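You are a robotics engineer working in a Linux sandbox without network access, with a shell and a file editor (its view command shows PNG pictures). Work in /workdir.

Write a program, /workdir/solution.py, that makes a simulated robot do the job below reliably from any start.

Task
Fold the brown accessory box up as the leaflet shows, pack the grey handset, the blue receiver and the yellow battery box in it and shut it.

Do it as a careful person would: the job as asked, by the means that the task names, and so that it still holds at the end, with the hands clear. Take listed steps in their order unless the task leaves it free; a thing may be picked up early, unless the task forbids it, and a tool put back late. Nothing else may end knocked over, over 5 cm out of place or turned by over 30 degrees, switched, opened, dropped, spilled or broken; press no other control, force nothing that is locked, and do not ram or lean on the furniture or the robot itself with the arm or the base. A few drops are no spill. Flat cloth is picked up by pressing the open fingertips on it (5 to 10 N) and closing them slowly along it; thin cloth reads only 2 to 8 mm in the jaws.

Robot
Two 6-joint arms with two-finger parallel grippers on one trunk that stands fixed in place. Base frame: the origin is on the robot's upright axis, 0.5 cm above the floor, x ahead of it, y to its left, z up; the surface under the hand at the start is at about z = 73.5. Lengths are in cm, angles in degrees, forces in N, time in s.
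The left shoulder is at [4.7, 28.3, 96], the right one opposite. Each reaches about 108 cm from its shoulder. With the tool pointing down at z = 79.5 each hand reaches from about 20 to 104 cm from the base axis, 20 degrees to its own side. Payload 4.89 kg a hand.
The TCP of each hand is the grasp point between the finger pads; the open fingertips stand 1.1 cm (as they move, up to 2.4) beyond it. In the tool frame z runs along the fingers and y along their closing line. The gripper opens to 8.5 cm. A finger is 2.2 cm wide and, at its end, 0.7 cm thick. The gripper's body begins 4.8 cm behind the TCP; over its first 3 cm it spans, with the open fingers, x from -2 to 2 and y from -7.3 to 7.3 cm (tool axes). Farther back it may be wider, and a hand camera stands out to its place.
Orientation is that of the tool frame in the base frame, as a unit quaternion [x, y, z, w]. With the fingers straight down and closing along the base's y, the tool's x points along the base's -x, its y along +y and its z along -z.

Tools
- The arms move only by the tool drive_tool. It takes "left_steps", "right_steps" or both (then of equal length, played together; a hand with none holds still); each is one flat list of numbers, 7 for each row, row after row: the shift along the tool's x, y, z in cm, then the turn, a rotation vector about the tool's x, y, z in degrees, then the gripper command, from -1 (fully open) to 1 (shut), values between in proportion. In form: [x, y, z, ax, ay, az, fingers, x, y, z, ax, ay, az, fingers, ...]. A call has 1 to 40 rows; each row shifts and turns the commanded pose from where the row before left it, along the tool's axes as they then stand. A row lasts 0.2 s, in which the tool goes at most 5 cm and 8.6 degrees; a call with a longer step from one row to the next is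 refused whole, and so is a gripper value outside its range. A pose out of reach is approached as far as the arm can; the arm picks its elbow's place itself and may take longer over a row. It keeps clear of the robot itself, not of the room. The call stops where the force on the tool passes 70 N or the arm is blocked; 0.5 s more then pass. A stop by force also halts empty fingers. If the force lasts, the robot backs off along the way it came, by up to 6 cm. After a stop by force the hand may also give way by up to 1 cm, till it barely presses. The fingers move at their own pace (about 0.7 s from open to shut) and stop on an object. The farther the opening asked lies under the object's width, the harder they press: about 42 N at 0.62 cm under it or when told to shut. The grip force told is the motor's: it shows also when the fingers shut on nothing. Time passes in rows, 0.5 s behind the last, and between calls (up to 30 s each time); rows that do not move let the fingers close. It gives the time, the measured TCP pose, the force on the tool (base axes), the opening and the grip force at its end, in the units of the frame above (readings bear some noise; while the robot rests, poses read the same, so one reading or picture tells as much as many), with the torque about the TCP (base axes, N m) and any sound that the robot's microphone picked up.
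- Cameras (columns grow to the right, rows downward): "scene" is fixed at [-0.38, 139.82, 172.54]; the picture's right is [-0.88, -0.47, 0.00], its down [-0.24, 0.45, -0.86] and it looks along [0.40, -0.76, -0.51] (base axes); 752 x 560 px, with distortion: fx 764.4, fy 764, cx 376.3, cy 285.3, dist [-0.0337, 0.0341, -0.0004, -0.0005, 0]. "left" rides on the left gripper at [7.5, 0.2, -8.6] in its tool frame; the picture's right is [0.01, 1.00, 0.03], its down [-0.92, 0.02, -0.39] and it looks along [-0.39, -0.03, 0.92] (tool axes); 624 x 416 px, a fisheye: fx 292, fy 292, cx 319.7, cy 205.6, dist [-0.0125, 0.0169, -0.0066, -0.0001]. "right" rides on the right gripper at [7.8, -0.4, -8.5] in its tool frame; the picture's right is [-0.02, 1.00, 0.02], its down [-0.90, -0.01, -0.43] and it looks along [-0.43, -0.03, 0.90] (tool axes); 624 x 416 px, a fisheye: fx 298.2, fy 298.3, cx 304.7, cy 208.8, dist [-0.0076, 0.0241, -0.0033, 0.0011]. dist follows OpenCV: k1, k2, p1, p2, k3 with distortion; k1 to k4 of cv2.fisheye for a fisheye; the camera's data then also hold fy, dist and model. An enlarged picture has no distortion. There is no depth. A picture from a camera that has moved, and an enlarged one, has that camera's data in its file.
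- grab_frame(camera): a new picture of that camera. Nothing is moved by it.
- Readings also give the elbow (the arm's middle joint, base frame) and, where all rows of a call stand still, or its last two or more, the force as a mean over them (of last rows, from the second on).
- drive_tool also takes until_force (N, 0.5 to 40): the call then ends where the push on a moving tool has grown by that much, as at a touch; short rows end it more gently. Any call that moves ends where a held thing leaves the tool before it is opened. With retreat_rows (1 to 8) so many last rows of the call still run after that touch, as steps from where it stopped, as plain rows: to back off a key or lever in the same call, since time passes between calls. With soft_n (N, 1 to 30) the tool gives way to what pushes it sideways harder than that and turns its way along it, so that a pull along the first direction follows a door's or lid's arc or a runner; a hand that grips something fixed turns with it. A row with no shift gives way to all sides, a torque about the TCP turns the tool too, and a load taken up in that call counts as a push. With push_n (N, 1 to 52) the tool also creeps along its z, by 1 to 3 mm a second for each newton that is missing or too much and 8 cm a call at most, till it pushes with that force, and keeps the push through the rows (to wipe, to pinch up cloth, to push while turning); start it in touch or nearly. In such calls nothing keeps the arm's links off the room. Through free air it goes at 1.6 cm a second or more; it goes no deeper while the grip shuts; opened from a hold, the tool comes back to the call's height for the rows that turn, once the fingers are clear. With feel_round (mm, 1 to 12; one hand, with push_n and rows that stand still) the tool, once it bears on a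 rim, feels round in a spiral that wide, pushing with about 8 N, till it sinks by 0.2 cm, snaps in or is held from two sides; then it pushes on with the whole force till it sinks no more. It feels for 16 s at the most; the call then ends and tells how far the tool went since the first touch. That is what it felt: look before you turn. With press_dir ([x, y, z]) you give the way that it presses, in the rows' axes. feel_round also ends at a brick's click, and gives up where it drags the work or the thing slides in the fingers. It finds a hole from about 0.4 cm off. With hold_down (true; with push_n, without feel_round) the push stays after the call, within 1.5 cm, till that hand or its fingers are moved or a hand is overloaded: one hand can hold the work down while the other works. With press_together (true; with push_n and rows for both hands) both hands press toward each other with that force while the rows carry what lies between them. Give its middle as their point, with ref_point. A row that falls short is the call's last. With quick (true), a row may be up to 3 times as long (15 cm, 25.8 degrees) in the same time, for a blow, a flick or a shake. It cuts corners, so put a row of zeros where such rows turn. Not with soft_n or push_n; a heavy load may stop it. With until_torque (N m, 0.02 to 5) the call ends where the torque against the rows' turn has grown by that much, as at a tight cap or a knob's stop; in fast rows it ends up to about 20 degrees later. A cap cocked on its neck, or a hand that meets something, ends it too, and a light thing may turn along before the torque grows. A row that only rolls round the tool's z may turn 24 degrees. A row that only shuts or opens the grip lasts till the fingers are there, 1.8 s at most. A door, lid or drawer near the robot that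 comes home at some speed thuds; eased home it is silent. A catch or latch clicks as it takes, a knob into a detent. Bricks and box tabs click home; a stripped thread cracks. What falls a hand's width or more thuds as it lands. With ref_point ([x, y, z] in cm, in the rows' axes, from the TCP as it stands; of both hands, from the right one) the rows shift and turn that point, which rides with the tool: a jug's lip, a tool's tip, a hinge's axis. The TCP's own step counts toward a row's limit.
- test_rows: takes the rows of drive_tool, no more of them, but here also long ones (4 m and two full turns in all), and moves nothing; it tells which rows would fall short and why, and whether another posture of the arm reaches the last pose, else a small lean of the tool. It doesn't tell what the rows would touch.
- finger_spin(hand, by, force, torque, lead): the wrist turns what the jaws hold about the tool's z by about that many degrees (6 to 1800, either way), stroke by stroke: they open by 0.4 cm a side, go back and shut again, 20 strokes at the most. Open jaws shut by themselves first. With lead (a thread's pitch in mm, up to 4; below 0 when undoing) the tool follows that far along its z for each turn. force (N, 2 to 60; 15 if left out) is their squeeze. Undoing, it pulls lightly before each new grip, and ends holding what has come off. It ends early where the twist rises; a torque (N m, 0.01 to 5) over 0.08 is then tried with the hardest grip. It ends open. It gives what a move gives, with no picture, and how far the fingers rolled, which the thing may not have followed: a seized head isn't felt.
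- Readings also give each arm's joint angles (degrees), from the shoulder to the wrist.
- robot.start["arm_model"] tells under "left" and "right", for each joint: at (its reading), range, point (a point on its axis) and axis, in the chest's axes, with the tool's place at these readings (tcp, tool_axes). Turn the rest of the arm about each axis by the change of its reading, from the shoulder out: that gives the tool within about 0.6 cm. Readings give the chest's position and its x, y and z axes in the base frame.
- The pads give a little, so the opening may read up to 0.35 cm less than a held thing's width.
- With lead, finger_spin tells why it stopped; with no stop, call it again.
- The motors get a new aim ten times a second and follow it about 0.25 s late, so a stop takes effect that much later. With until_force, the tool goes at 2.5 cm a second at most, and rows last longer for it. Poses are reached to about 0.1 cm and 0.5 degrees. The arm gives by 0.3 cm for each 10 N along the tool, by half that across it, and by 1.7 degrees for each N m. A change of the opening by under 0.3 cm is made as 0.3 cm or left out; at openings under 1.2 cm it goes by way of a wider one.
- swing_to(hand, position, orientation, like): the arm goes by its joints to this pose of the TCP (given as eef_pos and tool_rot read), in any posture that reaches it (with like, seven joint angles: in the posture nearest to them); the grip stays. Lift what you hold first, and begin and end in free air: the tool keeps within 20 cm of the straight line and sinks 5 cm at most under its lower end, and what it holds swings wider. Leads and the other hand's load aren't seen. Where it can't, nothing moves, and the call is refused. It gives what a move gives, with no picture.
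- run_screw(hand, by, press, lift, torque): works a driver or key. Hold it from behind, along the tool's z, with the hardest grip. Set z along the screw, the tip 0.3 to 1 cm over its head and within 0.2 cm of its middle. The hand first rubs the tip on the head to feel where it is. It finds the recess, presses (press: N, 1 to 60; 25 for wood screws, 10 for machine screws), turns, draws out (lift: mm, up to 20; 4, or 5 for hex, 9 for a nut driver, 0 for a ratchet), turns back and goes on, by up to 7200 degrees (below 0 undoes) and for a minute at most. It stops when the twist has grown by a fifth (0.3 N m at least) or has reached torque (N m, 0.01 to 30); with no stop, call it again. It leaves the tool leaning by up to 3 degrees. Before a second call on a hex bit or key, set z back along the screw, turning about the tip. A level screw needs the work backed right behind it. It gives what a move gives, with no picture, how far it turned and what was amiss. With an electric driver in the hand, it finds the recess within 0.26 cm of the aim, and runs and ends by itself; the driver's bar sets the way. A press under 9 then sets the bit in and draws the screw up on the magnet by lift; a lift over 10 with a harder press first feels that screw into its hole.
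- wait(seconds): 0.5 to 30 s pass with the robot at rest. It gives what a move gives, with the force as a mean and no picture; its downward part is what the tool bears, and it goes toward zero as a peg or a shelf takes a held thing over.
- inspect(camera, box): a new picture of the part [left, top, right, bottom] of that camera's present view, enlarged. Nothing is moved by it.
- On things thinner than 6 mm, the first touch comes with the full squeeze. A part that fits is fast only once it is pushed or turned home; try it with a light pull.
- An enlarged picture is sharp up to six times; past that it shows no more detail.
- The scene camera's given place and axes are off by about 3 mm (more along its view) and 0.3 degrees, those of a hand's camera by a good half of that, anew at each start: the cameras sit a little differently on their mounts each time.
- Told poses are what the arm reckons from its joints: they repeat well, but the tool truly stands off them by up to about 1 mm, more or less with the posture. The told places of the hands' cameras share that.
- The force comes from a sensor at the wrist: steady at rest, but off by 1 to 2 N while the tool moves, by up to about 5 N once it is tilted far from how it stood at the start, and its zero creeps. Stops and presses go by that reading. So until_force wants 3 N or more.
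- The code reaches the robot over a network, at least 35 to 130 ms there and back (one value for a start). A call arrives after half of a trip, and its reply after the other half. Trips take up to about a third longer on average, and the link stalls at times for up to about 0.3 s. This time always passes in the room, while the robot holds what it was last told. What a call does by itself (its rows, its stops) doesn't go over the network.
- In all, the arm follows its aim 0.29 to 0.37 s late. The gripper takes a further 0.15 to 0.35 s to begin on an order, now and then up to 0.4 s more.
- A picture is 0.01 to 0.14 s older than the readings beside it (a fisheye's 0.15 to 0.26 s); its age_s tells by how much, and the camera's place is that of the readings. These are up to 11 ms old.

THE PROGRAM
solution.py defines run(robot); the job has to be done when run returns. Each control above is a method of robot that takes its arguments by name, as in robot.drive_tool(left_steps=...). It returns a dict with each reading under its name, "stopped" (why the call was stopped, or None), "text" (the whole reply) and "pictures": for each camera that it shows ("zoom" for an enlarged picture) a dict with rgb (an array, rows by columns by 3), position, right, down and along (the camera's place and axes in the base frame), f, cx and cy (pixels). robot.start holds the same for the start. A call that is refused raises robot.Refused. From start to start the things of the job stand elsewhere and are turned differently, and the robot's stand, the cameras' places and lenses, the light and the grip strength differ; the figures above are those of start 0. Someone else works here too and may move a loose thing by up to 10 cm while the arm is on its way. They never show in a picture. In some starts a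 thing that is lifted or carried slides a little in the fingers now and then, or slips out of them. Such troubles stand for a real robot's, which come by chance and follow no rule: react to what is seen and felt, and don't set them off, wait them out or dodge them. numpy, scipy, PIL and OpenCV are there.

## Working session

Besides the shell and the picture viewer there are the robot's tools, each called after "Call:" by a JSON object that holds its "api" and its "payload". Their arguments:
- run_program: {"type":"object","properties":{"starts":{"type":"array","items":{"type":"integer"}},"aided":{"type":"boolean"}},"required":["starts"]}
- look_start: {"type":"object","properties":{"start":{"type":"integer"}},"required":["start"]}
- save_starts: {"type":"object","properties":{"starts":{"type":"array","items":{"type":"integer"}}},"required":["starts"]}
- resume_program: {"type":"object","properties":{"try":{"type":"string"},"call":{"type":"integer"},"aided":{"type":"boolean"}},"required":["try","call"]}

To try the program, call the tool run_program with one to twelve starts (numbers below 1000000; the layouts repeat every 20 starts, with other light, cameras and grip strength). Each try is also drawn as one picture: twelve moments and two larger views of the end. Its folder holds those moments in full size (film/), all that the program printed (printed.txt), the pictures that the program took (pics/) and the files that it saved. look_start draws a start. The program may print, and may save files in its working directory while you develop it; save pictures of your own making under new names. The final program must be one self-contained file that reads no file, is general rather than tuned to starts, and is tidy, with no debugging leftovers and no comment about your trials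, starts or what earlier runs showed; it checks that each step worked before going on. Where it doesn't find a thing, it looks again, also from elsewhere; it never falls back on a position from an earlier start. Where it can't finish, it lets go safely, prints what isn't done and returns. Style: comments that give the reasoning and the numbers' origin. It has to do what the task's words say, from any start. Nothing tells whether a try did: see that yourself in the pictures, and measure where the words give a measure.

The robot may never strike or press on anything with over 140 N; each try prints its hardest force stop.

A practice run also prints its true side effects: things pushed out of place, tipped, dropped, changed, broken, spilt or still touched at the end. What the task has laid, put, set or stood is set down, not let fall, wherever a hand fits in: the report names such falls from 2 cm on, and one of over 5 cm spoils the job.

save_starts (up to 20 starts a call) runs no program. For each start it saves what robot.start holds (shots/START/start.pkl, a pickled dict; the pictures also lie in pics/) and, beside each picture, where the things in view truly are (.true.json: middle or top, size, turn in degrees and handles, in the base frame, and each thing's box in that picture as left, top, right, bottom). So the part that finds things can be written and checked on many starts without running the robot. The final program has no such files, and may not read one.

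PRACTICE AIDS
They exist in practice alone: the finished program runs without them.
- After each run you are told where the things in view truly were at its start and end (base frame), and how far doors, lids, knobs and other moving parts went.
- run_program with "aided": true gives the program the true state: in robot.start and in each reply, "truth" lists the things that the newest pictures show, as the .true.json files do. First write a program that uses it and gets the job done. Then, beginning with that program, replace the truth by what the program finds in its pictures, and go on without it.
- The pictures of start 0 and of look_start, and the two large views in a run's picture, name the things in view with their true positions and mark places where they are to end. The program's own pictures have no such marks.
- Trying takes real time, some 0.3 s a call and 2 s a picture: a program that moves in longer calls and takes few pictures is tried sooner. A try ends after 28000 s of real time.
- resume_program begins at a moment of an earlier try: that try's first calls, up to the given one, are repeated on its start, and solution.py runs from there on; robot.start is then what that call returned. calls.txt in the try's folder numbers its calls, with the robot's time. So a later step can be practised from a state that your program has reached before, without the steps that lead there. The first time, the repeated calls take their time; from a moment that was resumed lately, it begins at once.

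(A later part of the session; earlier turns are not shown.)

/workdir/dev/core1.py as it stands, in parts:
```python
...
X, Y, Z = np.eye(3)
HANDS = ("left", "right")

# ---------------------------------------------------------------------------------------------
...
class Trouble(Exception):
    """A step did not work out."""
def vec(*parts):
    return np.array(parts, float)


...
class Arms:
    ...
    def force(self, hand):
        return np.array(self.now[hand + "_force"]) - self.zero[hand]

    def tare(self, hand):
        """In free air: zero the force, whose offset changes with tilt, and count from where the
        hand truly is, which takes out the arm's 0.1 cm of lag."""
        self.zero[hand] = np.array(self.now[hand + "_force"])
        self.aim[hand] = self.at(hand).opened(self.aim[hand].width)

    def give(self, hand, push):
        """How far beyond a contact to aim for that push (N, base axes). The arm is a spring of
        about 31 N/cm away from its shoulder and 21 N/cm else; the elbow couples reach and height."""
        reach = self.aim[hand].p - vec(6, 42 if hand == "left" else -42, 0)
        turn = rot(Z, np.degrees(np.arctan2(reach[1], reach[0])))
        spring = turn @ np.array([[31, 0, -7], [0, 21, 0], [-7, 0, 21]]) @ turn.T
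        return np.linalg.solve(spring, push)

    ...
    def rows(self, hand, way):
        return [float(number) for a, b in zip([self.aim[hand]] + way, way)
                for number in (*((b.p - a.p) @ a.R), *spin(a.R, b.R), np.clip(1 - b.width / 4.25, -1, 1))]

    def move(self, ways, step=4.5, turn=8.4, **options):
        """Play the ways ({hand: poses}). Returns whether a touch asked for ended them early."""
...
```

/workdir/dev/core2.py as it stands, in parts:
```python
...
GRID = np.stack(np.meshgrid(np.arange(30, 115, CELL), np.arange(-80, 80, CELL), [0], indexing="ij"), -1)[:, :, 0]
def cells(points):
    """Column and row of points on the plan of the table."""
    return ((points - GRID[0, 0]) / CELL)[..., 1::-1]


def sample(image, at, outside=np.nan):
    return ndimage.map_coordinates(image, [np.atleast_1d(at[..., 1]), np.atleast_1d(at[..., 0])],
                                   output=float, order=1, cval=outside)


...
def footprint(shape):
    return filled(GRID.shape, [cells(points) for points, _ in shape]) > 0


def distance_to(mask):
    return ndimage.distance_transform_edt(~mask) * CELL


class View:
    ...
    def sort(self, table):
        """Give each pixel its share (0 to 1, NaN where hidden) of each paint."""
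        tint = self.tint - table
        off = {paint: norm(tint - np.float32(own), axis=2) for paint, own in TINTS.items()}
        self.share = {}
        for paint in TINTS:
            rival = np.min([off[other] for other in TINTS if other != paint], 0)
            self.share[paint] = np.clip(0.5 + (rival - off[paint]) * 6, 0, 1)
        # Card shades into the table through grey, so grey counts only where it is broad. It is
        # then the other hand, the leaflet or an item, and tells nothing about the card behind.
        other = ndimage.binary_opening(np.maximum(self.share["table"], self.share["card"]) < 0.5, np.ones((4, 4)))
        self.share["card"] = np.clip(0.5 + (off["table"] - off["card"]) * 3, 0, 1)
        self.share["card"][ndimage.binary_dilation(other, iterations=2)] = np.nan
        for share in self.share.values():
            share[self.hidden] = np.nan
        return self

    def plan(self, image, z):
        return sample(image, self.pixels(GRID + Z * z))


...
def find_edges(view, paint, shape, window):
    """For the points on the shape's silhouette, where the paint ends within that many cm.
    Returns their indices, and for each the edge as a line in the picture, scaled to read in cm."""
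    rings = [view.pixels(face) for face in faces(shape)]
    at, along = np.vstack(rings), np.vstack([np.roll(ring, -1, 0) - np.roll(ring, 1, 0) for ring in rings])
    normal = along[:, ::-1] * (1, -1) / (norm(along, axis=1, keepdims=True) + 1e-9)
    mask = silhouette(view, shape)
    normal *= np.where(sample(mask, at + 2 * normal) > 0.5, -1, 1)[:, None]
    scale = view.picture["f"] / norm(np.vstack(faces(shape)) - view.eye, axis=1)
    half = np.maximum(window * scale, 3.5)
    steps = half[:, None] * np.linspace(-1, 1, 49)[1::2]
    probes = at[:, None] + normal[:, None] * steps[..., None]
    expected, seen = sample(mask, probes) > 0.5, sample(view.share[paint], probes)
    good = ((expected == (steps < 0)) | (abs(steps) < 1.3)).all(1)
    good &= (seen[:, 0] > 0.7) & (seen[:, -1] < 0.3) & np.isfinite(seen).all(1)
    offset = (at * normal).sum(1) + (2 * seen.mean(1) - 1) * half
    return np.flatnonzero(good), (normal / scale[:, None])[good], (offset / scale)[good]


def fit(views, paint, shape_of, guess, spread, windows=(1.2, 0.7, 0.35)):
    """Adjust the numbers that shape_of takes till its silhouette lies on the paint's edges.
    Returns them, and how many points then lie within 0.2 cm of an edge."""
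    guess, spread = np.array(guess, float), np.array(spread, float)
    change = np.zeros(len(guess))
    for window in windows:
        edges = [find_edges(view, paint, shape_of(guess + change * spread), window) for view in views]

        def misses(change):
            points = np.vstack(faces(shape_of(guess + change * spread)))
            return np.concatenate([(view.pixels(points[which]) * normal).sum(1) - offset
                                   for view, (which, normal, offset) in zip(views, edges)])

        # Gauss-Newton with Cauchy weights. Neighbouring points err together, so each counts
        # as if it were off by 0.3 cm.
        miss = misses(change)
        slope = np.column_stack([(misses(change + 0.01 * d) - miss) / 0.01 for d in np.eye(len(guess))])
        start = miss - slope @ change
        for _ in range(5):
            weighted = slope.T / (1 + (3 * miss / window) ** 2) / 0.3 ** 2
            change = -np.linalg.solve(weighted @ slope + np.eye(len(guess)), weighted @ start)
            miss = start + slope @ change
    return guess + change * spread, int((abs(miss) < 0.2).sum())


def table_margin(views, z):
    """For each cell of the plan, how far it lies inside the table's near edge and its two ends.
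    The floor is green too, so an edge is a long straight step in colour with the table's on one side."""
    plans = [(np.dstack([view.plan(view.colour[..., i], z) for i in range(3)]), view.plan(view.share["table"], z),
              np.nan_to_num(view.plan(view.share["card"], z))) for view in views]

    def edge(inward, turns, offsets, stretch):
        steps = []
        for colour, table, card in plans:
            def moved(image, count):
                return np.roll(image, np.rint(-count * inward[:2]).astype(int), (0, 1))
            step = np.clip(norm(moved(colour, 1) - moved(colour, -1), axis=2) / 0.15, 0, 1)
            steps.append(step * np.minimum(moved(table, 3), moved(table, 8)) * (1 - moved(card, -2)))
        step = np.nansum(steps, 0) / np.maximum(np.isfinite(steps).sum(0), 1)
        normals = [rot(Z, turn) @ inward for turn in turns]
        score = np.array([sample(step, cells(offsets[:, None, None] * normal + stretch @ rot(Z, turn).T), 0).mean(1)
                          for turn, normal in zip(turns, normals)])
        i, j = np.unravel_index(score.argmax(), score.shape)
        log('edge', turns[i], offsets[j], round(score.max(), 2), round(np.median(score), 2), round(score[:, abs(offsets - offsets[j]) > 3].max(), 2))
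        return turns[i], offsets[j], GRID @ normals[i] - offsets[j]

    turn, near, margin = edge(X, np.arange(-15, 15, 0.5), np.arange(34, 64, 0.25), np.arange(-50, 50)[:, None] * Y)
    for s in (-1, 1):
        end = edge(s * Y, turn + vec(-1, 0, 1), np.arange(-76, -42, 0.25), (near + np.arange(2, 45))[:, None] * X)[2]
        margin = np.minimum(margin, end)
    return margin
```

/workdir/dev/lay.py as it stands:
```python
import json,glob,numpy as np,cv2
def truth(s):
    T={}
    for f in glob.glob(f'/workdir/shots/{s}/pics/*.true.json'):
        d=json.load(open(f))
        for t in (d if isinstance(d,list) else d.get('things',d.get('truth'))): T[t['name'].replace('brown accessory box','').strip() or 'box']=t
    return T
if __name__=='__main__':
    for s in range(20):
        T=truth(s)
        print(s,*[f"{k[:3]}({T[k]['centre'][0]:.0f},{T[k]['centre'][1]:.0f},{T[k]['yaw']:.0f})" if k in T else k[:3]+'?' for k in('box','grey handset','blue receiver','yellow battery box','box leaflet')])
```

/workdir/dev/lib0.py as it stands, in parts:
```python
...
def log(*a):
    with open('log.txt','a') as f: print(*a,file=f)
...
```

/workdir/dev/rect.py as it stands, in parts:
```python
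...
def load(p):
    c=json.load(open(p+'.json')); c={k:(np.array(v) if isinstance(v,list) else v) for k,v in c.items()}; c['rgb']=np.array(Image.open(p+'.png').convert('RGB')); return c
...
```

View /tmp/a.png

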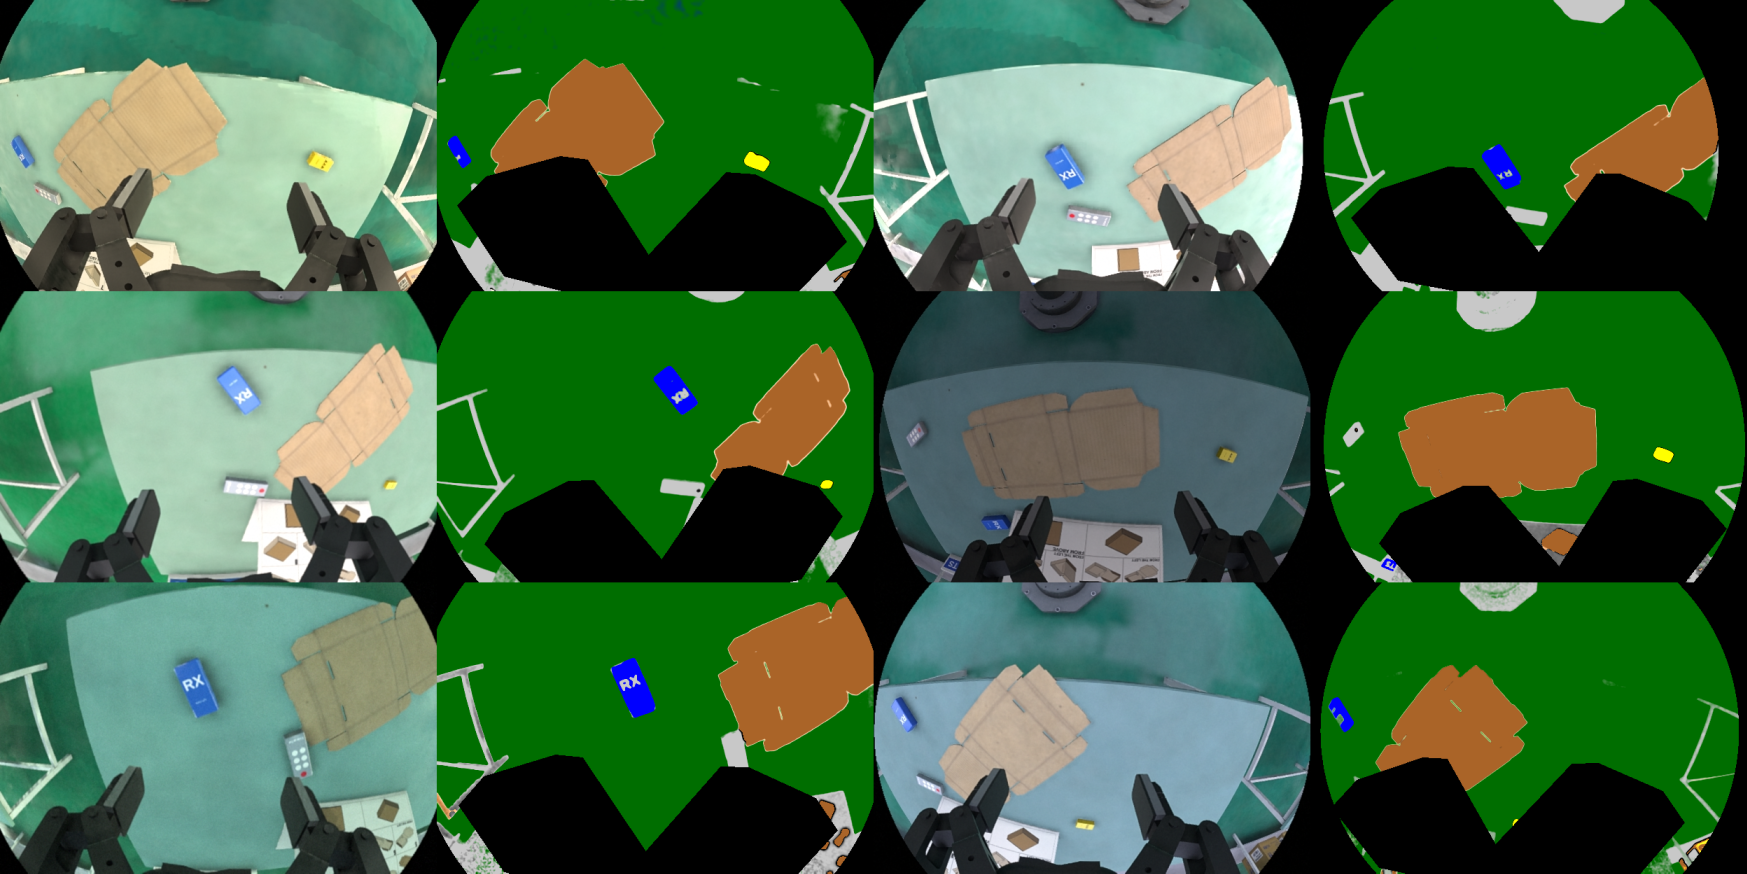

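```bash
cd /workdir && python3 - <<'E'
s=open('dev/core2.py').read()
s=s.replace("""        for share in self.share.values():
""","""        # White paper can be as little as 0.2 redder than the table.
        self.share["table"] *= np.clip(0.5 + (0.11 - tint[..., 0]) * 12, 0, 1)
        for share in self.share.values():
""")
s=s.replace("""        log('edge', turns[i], offsets[j], round(score.max(), 2), round(np.median(score), 2), round(score[:, abs(offsets - offsets[j]) > 3].max(), 2))
        return turns[i], offsets[j], GRID @ normals[i] - offsets[j]
""","""        return turns[i], offsets[j], GRID @ normals[i] - offsets[j], score.max()
""")
s=s[:s.index("    turn, near, margin = edge")]+'''    turn, near, margin, _ = edge(X, np.arange(-15, 15, 0.5), np.arange(34, 64, 0.25), np.arange(-50, 50)[:, None] * Y)
    for s in (-1, 1):
        *_, end, score = edge(s * Y, turn + vec(-1, 0, 1), np.arange(-76, -42, 0.25), (near + np.arange(2, 45))[:, None] * X)
        if score > 0.5:
            margin = np.minimum(margin, end)
    return margin


class Table:
    """Where there is room: for each cell, the distance to the table's edge and to what stands on it."""

    def __init__(self, views, z, loose):
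        self.margins = table_margin(views, z)
        # One view of the bare top is enough: the others may see the leaflet leaning over it.
        bare = np.any([view.plan(view.share["table"], z) > 0.5 for view in views], 0)
        taken = ~ndimage.binary_opening(bare, iterations=2) & (self.margins > 1.5) & (distance_to(footprint(loose)) > 1.2)
        self.clearances = distance_to(ndimage.binary_opening(taken, np.ones((4, 4))))

    def margin(self, points):
        return sample(self.margins, cells(points), -5)

    def clearance(self, points):
        return sample(self.clearances, cells(points), 50)
'''
s=s.replace("""    good = ((expected == (steps < 0)) | (abs(steps) < 1.3)).all(1)
    good &= (seen[:, 0] > 0.7) & (seen[:, -1] < 0.3) & np.isfinite(seen).all(1)
""","""    visible = ((expected == (steps < 0)) | (abs(steps) < 1.3)).all(1) & np.isfinite(seen).all(1)
    good = visible & (seen[:, 0] > 0.7) & (seen[:, -1] < 0.3)
""").replace("(offset / scale)[good]\n","(offset / scale)[good], visible.sum()\n").replace("for view, (which, normal, offset) in zip","for view, (which, normal, offset, _) in zip")
s=s.replace('''Returns their indices, and for each the edge as a line in the picture, scaled to read in cm."""''','''Returns their indices, for each the edge as a line in the picture (scaled to read in cm), and
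    how many points of the silhouette are in sight at all."""''')
s=s.replace("Returns them, and how many points then lie within 0.2 cm of an edge.","Returns them, and what part of the silhouette in sight then lies within 0.25 cm of an edge.")
s=s.replace("int((abs(miss) < 0.2).sum())","(abs(miss) < 0.25).sum() / max(sum(edge[3] for edge in edges), 20)")
open('dev/core2.py','w').write(s)

s=open('dev/core1.py').read()
s=s.replace('''        reach = self.aim[hand].p - vec(6, 42 if hand == "left" else -42, 0)
''','''        reach = self.aim[hand].p - SHOULDER[hand]
''').replace('''HANDS = ("left", "right")
''','''HANDS = {"left": 1, "right": -1}
# Where each arm's first, upright joint axis stands.
SHOULDER = {hand: 6 * X + 42 * side * Y for hand, side in HANDS.items()}
''')
s+='''
    def press(self, touches, force):
        """From just above, bear down with that force on what the hands touch at these poses."""
        for hand in touches:
            self.tare(hand)
        self.move({hand: [pose, pose + self.give(hand, -force * Z)] for hand, pose in touches.items()}, step=0.6)
        for _ in range(6):
            missing = {hand: force - self.force(hand)[2] for hand in touches}
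            if max(map(abs, missing.values())) < 1.2 + 0.15 * force:
                return
            self.move({hand: [self.aim[hand] + self.give(hand, -min(missing[hand], 8) * Z)] for hand in touches})
        raise Trouble("nothing bore the fingers where they pressed")

    def reaches(self, hand, pose):
        return "short" not in self.robot.test_rows(**{hand + "_steps": self.rows(hand, [pose])})["text"]
'''
open('dev/core1.py','w').write(s)
E
grep -rh -A6 "test_rows" runs/00[2-8]*/solution.py | head -20; grep -rhi "fall\b\|short\|reach" runs/0*/log.txt | cut -c1-300 | sort | uniq | head; python3 -c "
import pickle
d=pickle.load(open('shots/0/start.pkl','rb')); m=d['arm_model']['left']; print([j['range'] for j in m['joints']] if 'joints' in m else m)"; sed -n '/class Arm/,$p' dev/lib0.py | head -40
```

```text
    r=robot.test_rows(left_steps=[-80,0,-3,0,0,0,1]); print(r)
TROUBLE a move was cut short: stopped in row 1 (left hand): the force on the tool passed its limit at 102 N (the readings are from after the stop); the commanded pose is now the measured one
TROUBLE a move was cut short: stopped in row 3 (right hand): the held thing left the tool; the commanded pose is now the measured one
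{'at': [5.25, 15.36, 0.0, 94.77, 110.13, 90.01, 5.18], 'range': [[-170.0, 170.0], [-95.0, 112.0], [0.0, 0.0], [2.0, 164.0], [-66.0, 273.0], [-170.0, 170.0], [-175.0, 175.0]], 'point': [[6.0, 42.0, 0.0], [4.74, 28.26, 0.0], [4.74, 28.26, 0.0], [17.15, 40.27, 40.98], [53.8, 36.91, 27.49], [52.64, 24.26, 27.49], [62.59, 23.35, 17.49]], 'axis': [[0.0, 0.0, -1.0], [0.0915, 0.9958, 0.0], [0.0, 0.0, 0.0], [0.0915, 0.9958, 0.0], [-0.0915, -0.9958, 0.0], [0.9958, -0.0915, -0.0001], [0.0001, -0.0002, 1.0]], 'slides': [False, False, False, False, False, False, False], 'tcp': [62.59, 23.35, 3.28], 'tool_axes': [[-1.0, 0.0012, 0.0001], [0.0012, 1.0, 0.0002], [-0.0001, 0.0002, -1.0]]}
class Arm:
    def __init__(s,m,chest=V(0,0,96)):
        k=[0,1,3,4,5,6]
        s.q0=np.array(m['at'])[k]; s.lim=np.array(m['range'])[k]; s.pt=np.array(m['point'])[k]+chest; s.ax=np.array(m['axis'])[k]
        s.tcp=np.array(m['tcp'])+chest; s.R=Rot.from_matrix(np.array(m['tool_axes']).T).as_matrix()
    def fk(s,q):
        R=np.eye(3); t=np.zeros(3); P=[]; A=[]
        Rs=Rot.from_rotvec(s.ax*np.radians(q-s.q0)[:,None]).as_matrix()
        for i in range(6):
            P.append(R@s.pt[i]+t); A.append(R@s.ax[i])
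            t=t+R@(s.pt[i]-Rs[i]@s.pt[i]); R=R@Rs[i]
        p=R@s.tcp+t; P=np.array(P); A=np.array(A)
        return p,R@s.R,np.vstack([np.cross(A,p-P).T,A.T]),P,A
    def ik(s,p,R,q):
        q=np.array(q,float)
        for _ in range(40):
            p1,R1,J,_,_=s.fk(q); e=np.r_[(p-p1)/30,Rot.from_matrix(R@R1.T).as_rotvec()]
            if np.abs(e).max()<1e-4: return q
            J[:3]/=30; d=J.T@np.linalg.solve(J@J.T+1e-4*np.eye(6),e); q+=np.degrees(d*min(1,.4/np.abs(d).max()))
        return None
def joints(r,h): return np.array(r[h+'_joint angles'])[[0,1,3,4,5,6]]
MODEL={'left': {'at': [5.25, 15.36, 0.0, 94.77, 110.13, 90.01, 5.18], 'range': [[-170.0, 170.0], [-95.0, 112.0], [0.0, 0.0], [2.0, 164.0], [-66.0, 273.0], [-170.0, 170.0], [-175.0, 175.0]], 'point': [[6.0, 42.0, 0.0], [4.74, 28.26, 0.0], [4.74, 28.26, 0.0], [17.15, 40.27, 40.98], [53.8, 36.91, 27.49], [52.64, 24.26, 27.49], [62.59, 23.35, 17.49]], 'axis': [[0.0, 0.0, -1.0], [0.0915, 0.9958, 0.0], [0.0, 0.0, 0.0], [0.0915, 0.9958, 0.0], [-0.0915, -0.9958, 0.0], [0.9958, -0.0915, -0.0001], [0.0001, -0.0002, 1.0]], 'slides': [False, False, False, False, False, False, False], 'tcp': [62.59, 23.35, 3.28], 'tool_axes': [[-1.0, 0.0012, 0.0001], [0.0012, 1.0, 0.0002], [-0.0001, 0.0002, -1.0]]}, 'right': {'at': [2.13, 0.44, 0.0, 101.63, 102.17, 89.72, 2.37], 'range': [[-170.0, 170.0], [-95.0, 112.0], [0.0, 0.0], [2.0, 164.0], [-66.0, 273.0], [-170.0, 170.0], [-175.0, 175.0]], 'point': [[6.0, -42.0, 0.0], [5.49, -28.21, 0.0], [5.49, -28.21, 0.0], [6.3, -41.29, 42.5], [44.6, -39.86, 34.31], [44.13, -27.17, 34.31], [54.14, -26.75, 24.32]], 'axis': [[0.0, 0.0, 1.0], [-0.0372, 0.9993, 0.0], [0.0, 0.0, 0.0], [-0.0372, 0.9993, 0.0], [0.0372, -0.9993, 0.0], [-0.9993, -0.0372, -0.0018], [0.0017, 0.0049, -1.0]], 'slides':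 [False, False, False, False, False, False, False], 'tcp': [54.17, -26.68, 10.12], 'tool_axes': [[-1.0, 0.0041, -0.0016], [0.0041, 1.0, 0.0049], [0.0017, 0.0049, -1.0]]}}
ARM={h:Arm(MODEL[h]) for h in MODEL}
```

```bash
cd /workdir && grep -l test_rows runs/*/solution.py; for f in $(grep -l test_rows runs/*/solution.py); do grep -h "row" $(dirname $f)/printed.txt | cut -c1-700 | tail -3; done; grep -h -i "short" runs/*/truth.jsonl | head -2 | cut -c1-200
```

```text
runs/003_start4/solution.py
[] t=32.5 l: p[74.5   9.04 76.22] err[0.   0.04 1.22] 0.3 F[-0.1 -0.2  0.5] w0.0 g31.9 STOP stopped in row 7 (left hand): the force on the tool changed by as much as was asked; the commanded pose now lies on the row's line, as far along as the tool got
stopped in row 7 (left hand): the force on the tool changed by as much as was asked; the commanded pose now lies on the row's line, as far along as the tool got
{'stopped': None, 'text': 'left hand would fall short: row 1 (row 1: joint 3 at its end (1 is at the shoulder); short by 62.2 cm and 0.0 degrees; no clear posture reaches the last pose from here)', 'left hand would fall short': 'row 1 (row 1: joint 3 at its end (1 is at the shoulder); short by 62.2 cm and 0.0 degrees; no clear posture reaches the last pose from here)', 'truth': [{'name': 'brown accessory box', 'centre': [74.5, 9.1, 73.8], 'size': [17.3, 16.3, 0.3], 'yaw': -1.0, 'tilt': 0, 'foot_top_z': [73.6, 73.9]}, {'name': 'grey handset', 'centre': [68.2, -25.8, 74.6], 'size': [4.0, 11.0, 1.9], 'yaw': -11.0, 'tilt': 0, 'foot_top_z': [73.6, 75.5]}, {'name': 'brown accessory box inside', 't
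```

```bash
cd /workdir && python3 - <<'E'
import sys,json; sys.path.insert(0,'dev')
from lay import truth
print({(k,tuple(truth(s)[k]['size'])) for s in range(40) for k in('box','grey handset','blue receiver','yellow battery box') if k in truth(s)})
for l in open('runs/027_start0/truth.jsonl'):
    d=json.loads(l); r=d['r']
    if 'left_grasp_force' in r and 27<d['n']<52: print(d['n'],d['name'][:5],r['right_gripper_width'],r['right_grasp_force'],r['right_eef_pos'][2],'|',r['left_gripper_width'],r['left_grasp_force'],end=' ;; ')
E
tail -32 runs/029_start0/log.txt | cut -c1-220
```

```text
{('yellow battery box', (2.6, 5.2, 1.6)), ('blue receiver', (4.2, 9.5, 2.5)), ('box', (17.3, 16.3, 0.3)), ('grey handset', (4.0, 11.0, 1.9))}
28 drive 6.05 0.1 82.43 | 3.55 0.1 ;; 29 drive 6.05 0.0 76.11 | 3.55 0.0 ;; 30 drive 4.0 20.4 76.12 | 3.55 0.2 ;; 31 drive 4.0 20.2 81.25 | 3.55 0.0 ;; 32 drive 4.0 20.1 76.44 | 3.55 0.0 ;; 33 drive 4.65 0.1 76.32 | 3.55 0.1 ;; 34 drive 4.6 0.1 83.31 | 3.55 0.1 ;; 35 drive 6.2 0.1 82.23 | 3.55 0.0 ;; 36 drive 6.2 0.0 76.06 | 3.55 0.0 ;; 37 drive 4.2 19.7 76.08 | 3.55 0.0 ;; 38 drive 3.92 0.0 81.26 | 3.55 0.0 ;; 39 drive 3.92 0.0 81.26 | 3.55 0.1 ;; 40 drive 3.92 0.0 76.34 | 3.55 0.1 ;; 41 drive 4.85 0.0 76.34 | 3.55 0.1 ;; 42 drive 4.85 0.1 83.31 | 3.55 0.1 ;; 43 drive 4.85 0.0 83.31 | 7.25 0.1 ;; 44 drive 4.85 0.0 83.31 | 7.25 0.0 ;; 45 drive 4.85 0.0 83.3 | 5.2 21.0 ;; 46 drive 4.85 0.0 83.3 | 5.2 19.8 ;; 47 drive 4.85 0.0 83.31 | 5.2 20.2 ;; 48 drive 4.85 0.1 83.3 | 5.8 0.1 ;; 49 drive 4.85 0.0 83.31 | 5.8 0.1 ;; 22 raise_lid 256s lF[0.2 0.1 0.9] w3.0 
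23 travel 258s lF[-0.1 -1.6 4.6] w0.0 
24 travel 260s lF[0.0 -1.1 5.5] w0.0 
25 shut 261s lF[0.1 -0.4 4.7] w0.0 
26 shut 264s lF[0.5 1.5 4.9] w0.0 RB90 BW91 LID35 FL46
27 wait 269s lF[-0.1 0.2 5.4] w0.0 rF[0.8 0.5 14.5] w0.0 
28 shut 271s lF[0.0 -1.8 5.0] w0.0 RB87 LID16
29 travel 272s rF[0.1 1.3 0.0] w0.0 box[65.9, -3.2, 73.7] y-3 t0
30 travel 274s rF[-0.2 1.1 1.1] w0.0 
31 tuck 277s lF[-0.5 -0.9 5.1] w8.53 rF[-0.4 0.8 0.8] w0.0 BW46 box[65.9, -2.9, 73.7] y-3 t0
32 tuck 278s lF[-0.1 -0.1 4.9] w8.53 LB90 RB90 BW91 LID27 box[65.9, -3.0, 73.7] y-3 t0
33 tuck 280s lF[0.0 1.3 5.2] w8.53 LID45
34 tuck 281s lF[0.3 0.1 5.3] w8.53 LID60 box[65.9, -2.9, 73.7] y-3 t0
35 tuck 282s lF[0.4 0.5 4.1] w8.53 LID73
36 tuck 283s rF[-0.3 1.6 0.2] w0.0 
37 tuck 284s rF[0.0 0.4 0.6] w0.0 BW90 LID74 FL55
38 tuck 285s rF[-0.8 -2.9 2.6] w0.0 LB89 RB89 BW89 LID77 FL65
39 tuck 286s rF[-0.8 -4.4 2.5] w0.0 BW87 LID79 FL80
40 tuck 287s rF[0.1 -5.6 2.3] w0.0 BW85 LID80 FL94
41 tuck 288s lF[0.2 6.8 1.3] w8.55 rF[-0.7 -5.1 1.7] w0.0 BW86 LID82 FL98 box[65.9, -3.0, 73.7] y-3 t0
42 tuck 289s lF[-0.6 6.2 2.6] w8.55 rF[-0.5 -4.9 0.9] w0.0 LID84 FL97
43 tuck 289s lF[-0.2 7.4 5.2] w8.55 LID85 FL99
44 tuck 290s rF[-0.4 1.0 0.6] w0.0 LID86 FL89 box[65.9, -3.2, 73.7] y-3 t0
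45 tuck 291s lF[0.3 1.0 4.1] w8.55 BW87 LID90 RW91
46 tuck 292s lF[-0.9 0.8 3.7] w8.53 LID93 FL86
47 tuck 293s lF[-0.3 0.5 4.8] w8.55 LID95 FL85
48 wait 298s lF[-0.1 0.7 3.4] w8.55 rF[-0.7 1.1 0.4] w0.0 
49 tuck 301s lF[0.1 -0.5 0.5] w8.53 FL84 box[65.8, -3.1, 73.7] y-3 t0
50 wait 307s lF[0.0 -0.2 0.6] w8.53 rF[-0.3 1.2 0.3] w0.0 
51 wait 312s lF[0.1 0.1 0.5] w8.53 rF[-0.6 1.1 0.2] w0.0 
52 wait 318s lF[-0.1 0.1 0.6] w8.53 rF[-0.7 1.3 0.8] w0.0 
53 wait 323s lF[0.0 -0.2 0.6] w8.53 rF[-0.9 1.1 0.3] w0.0 
```

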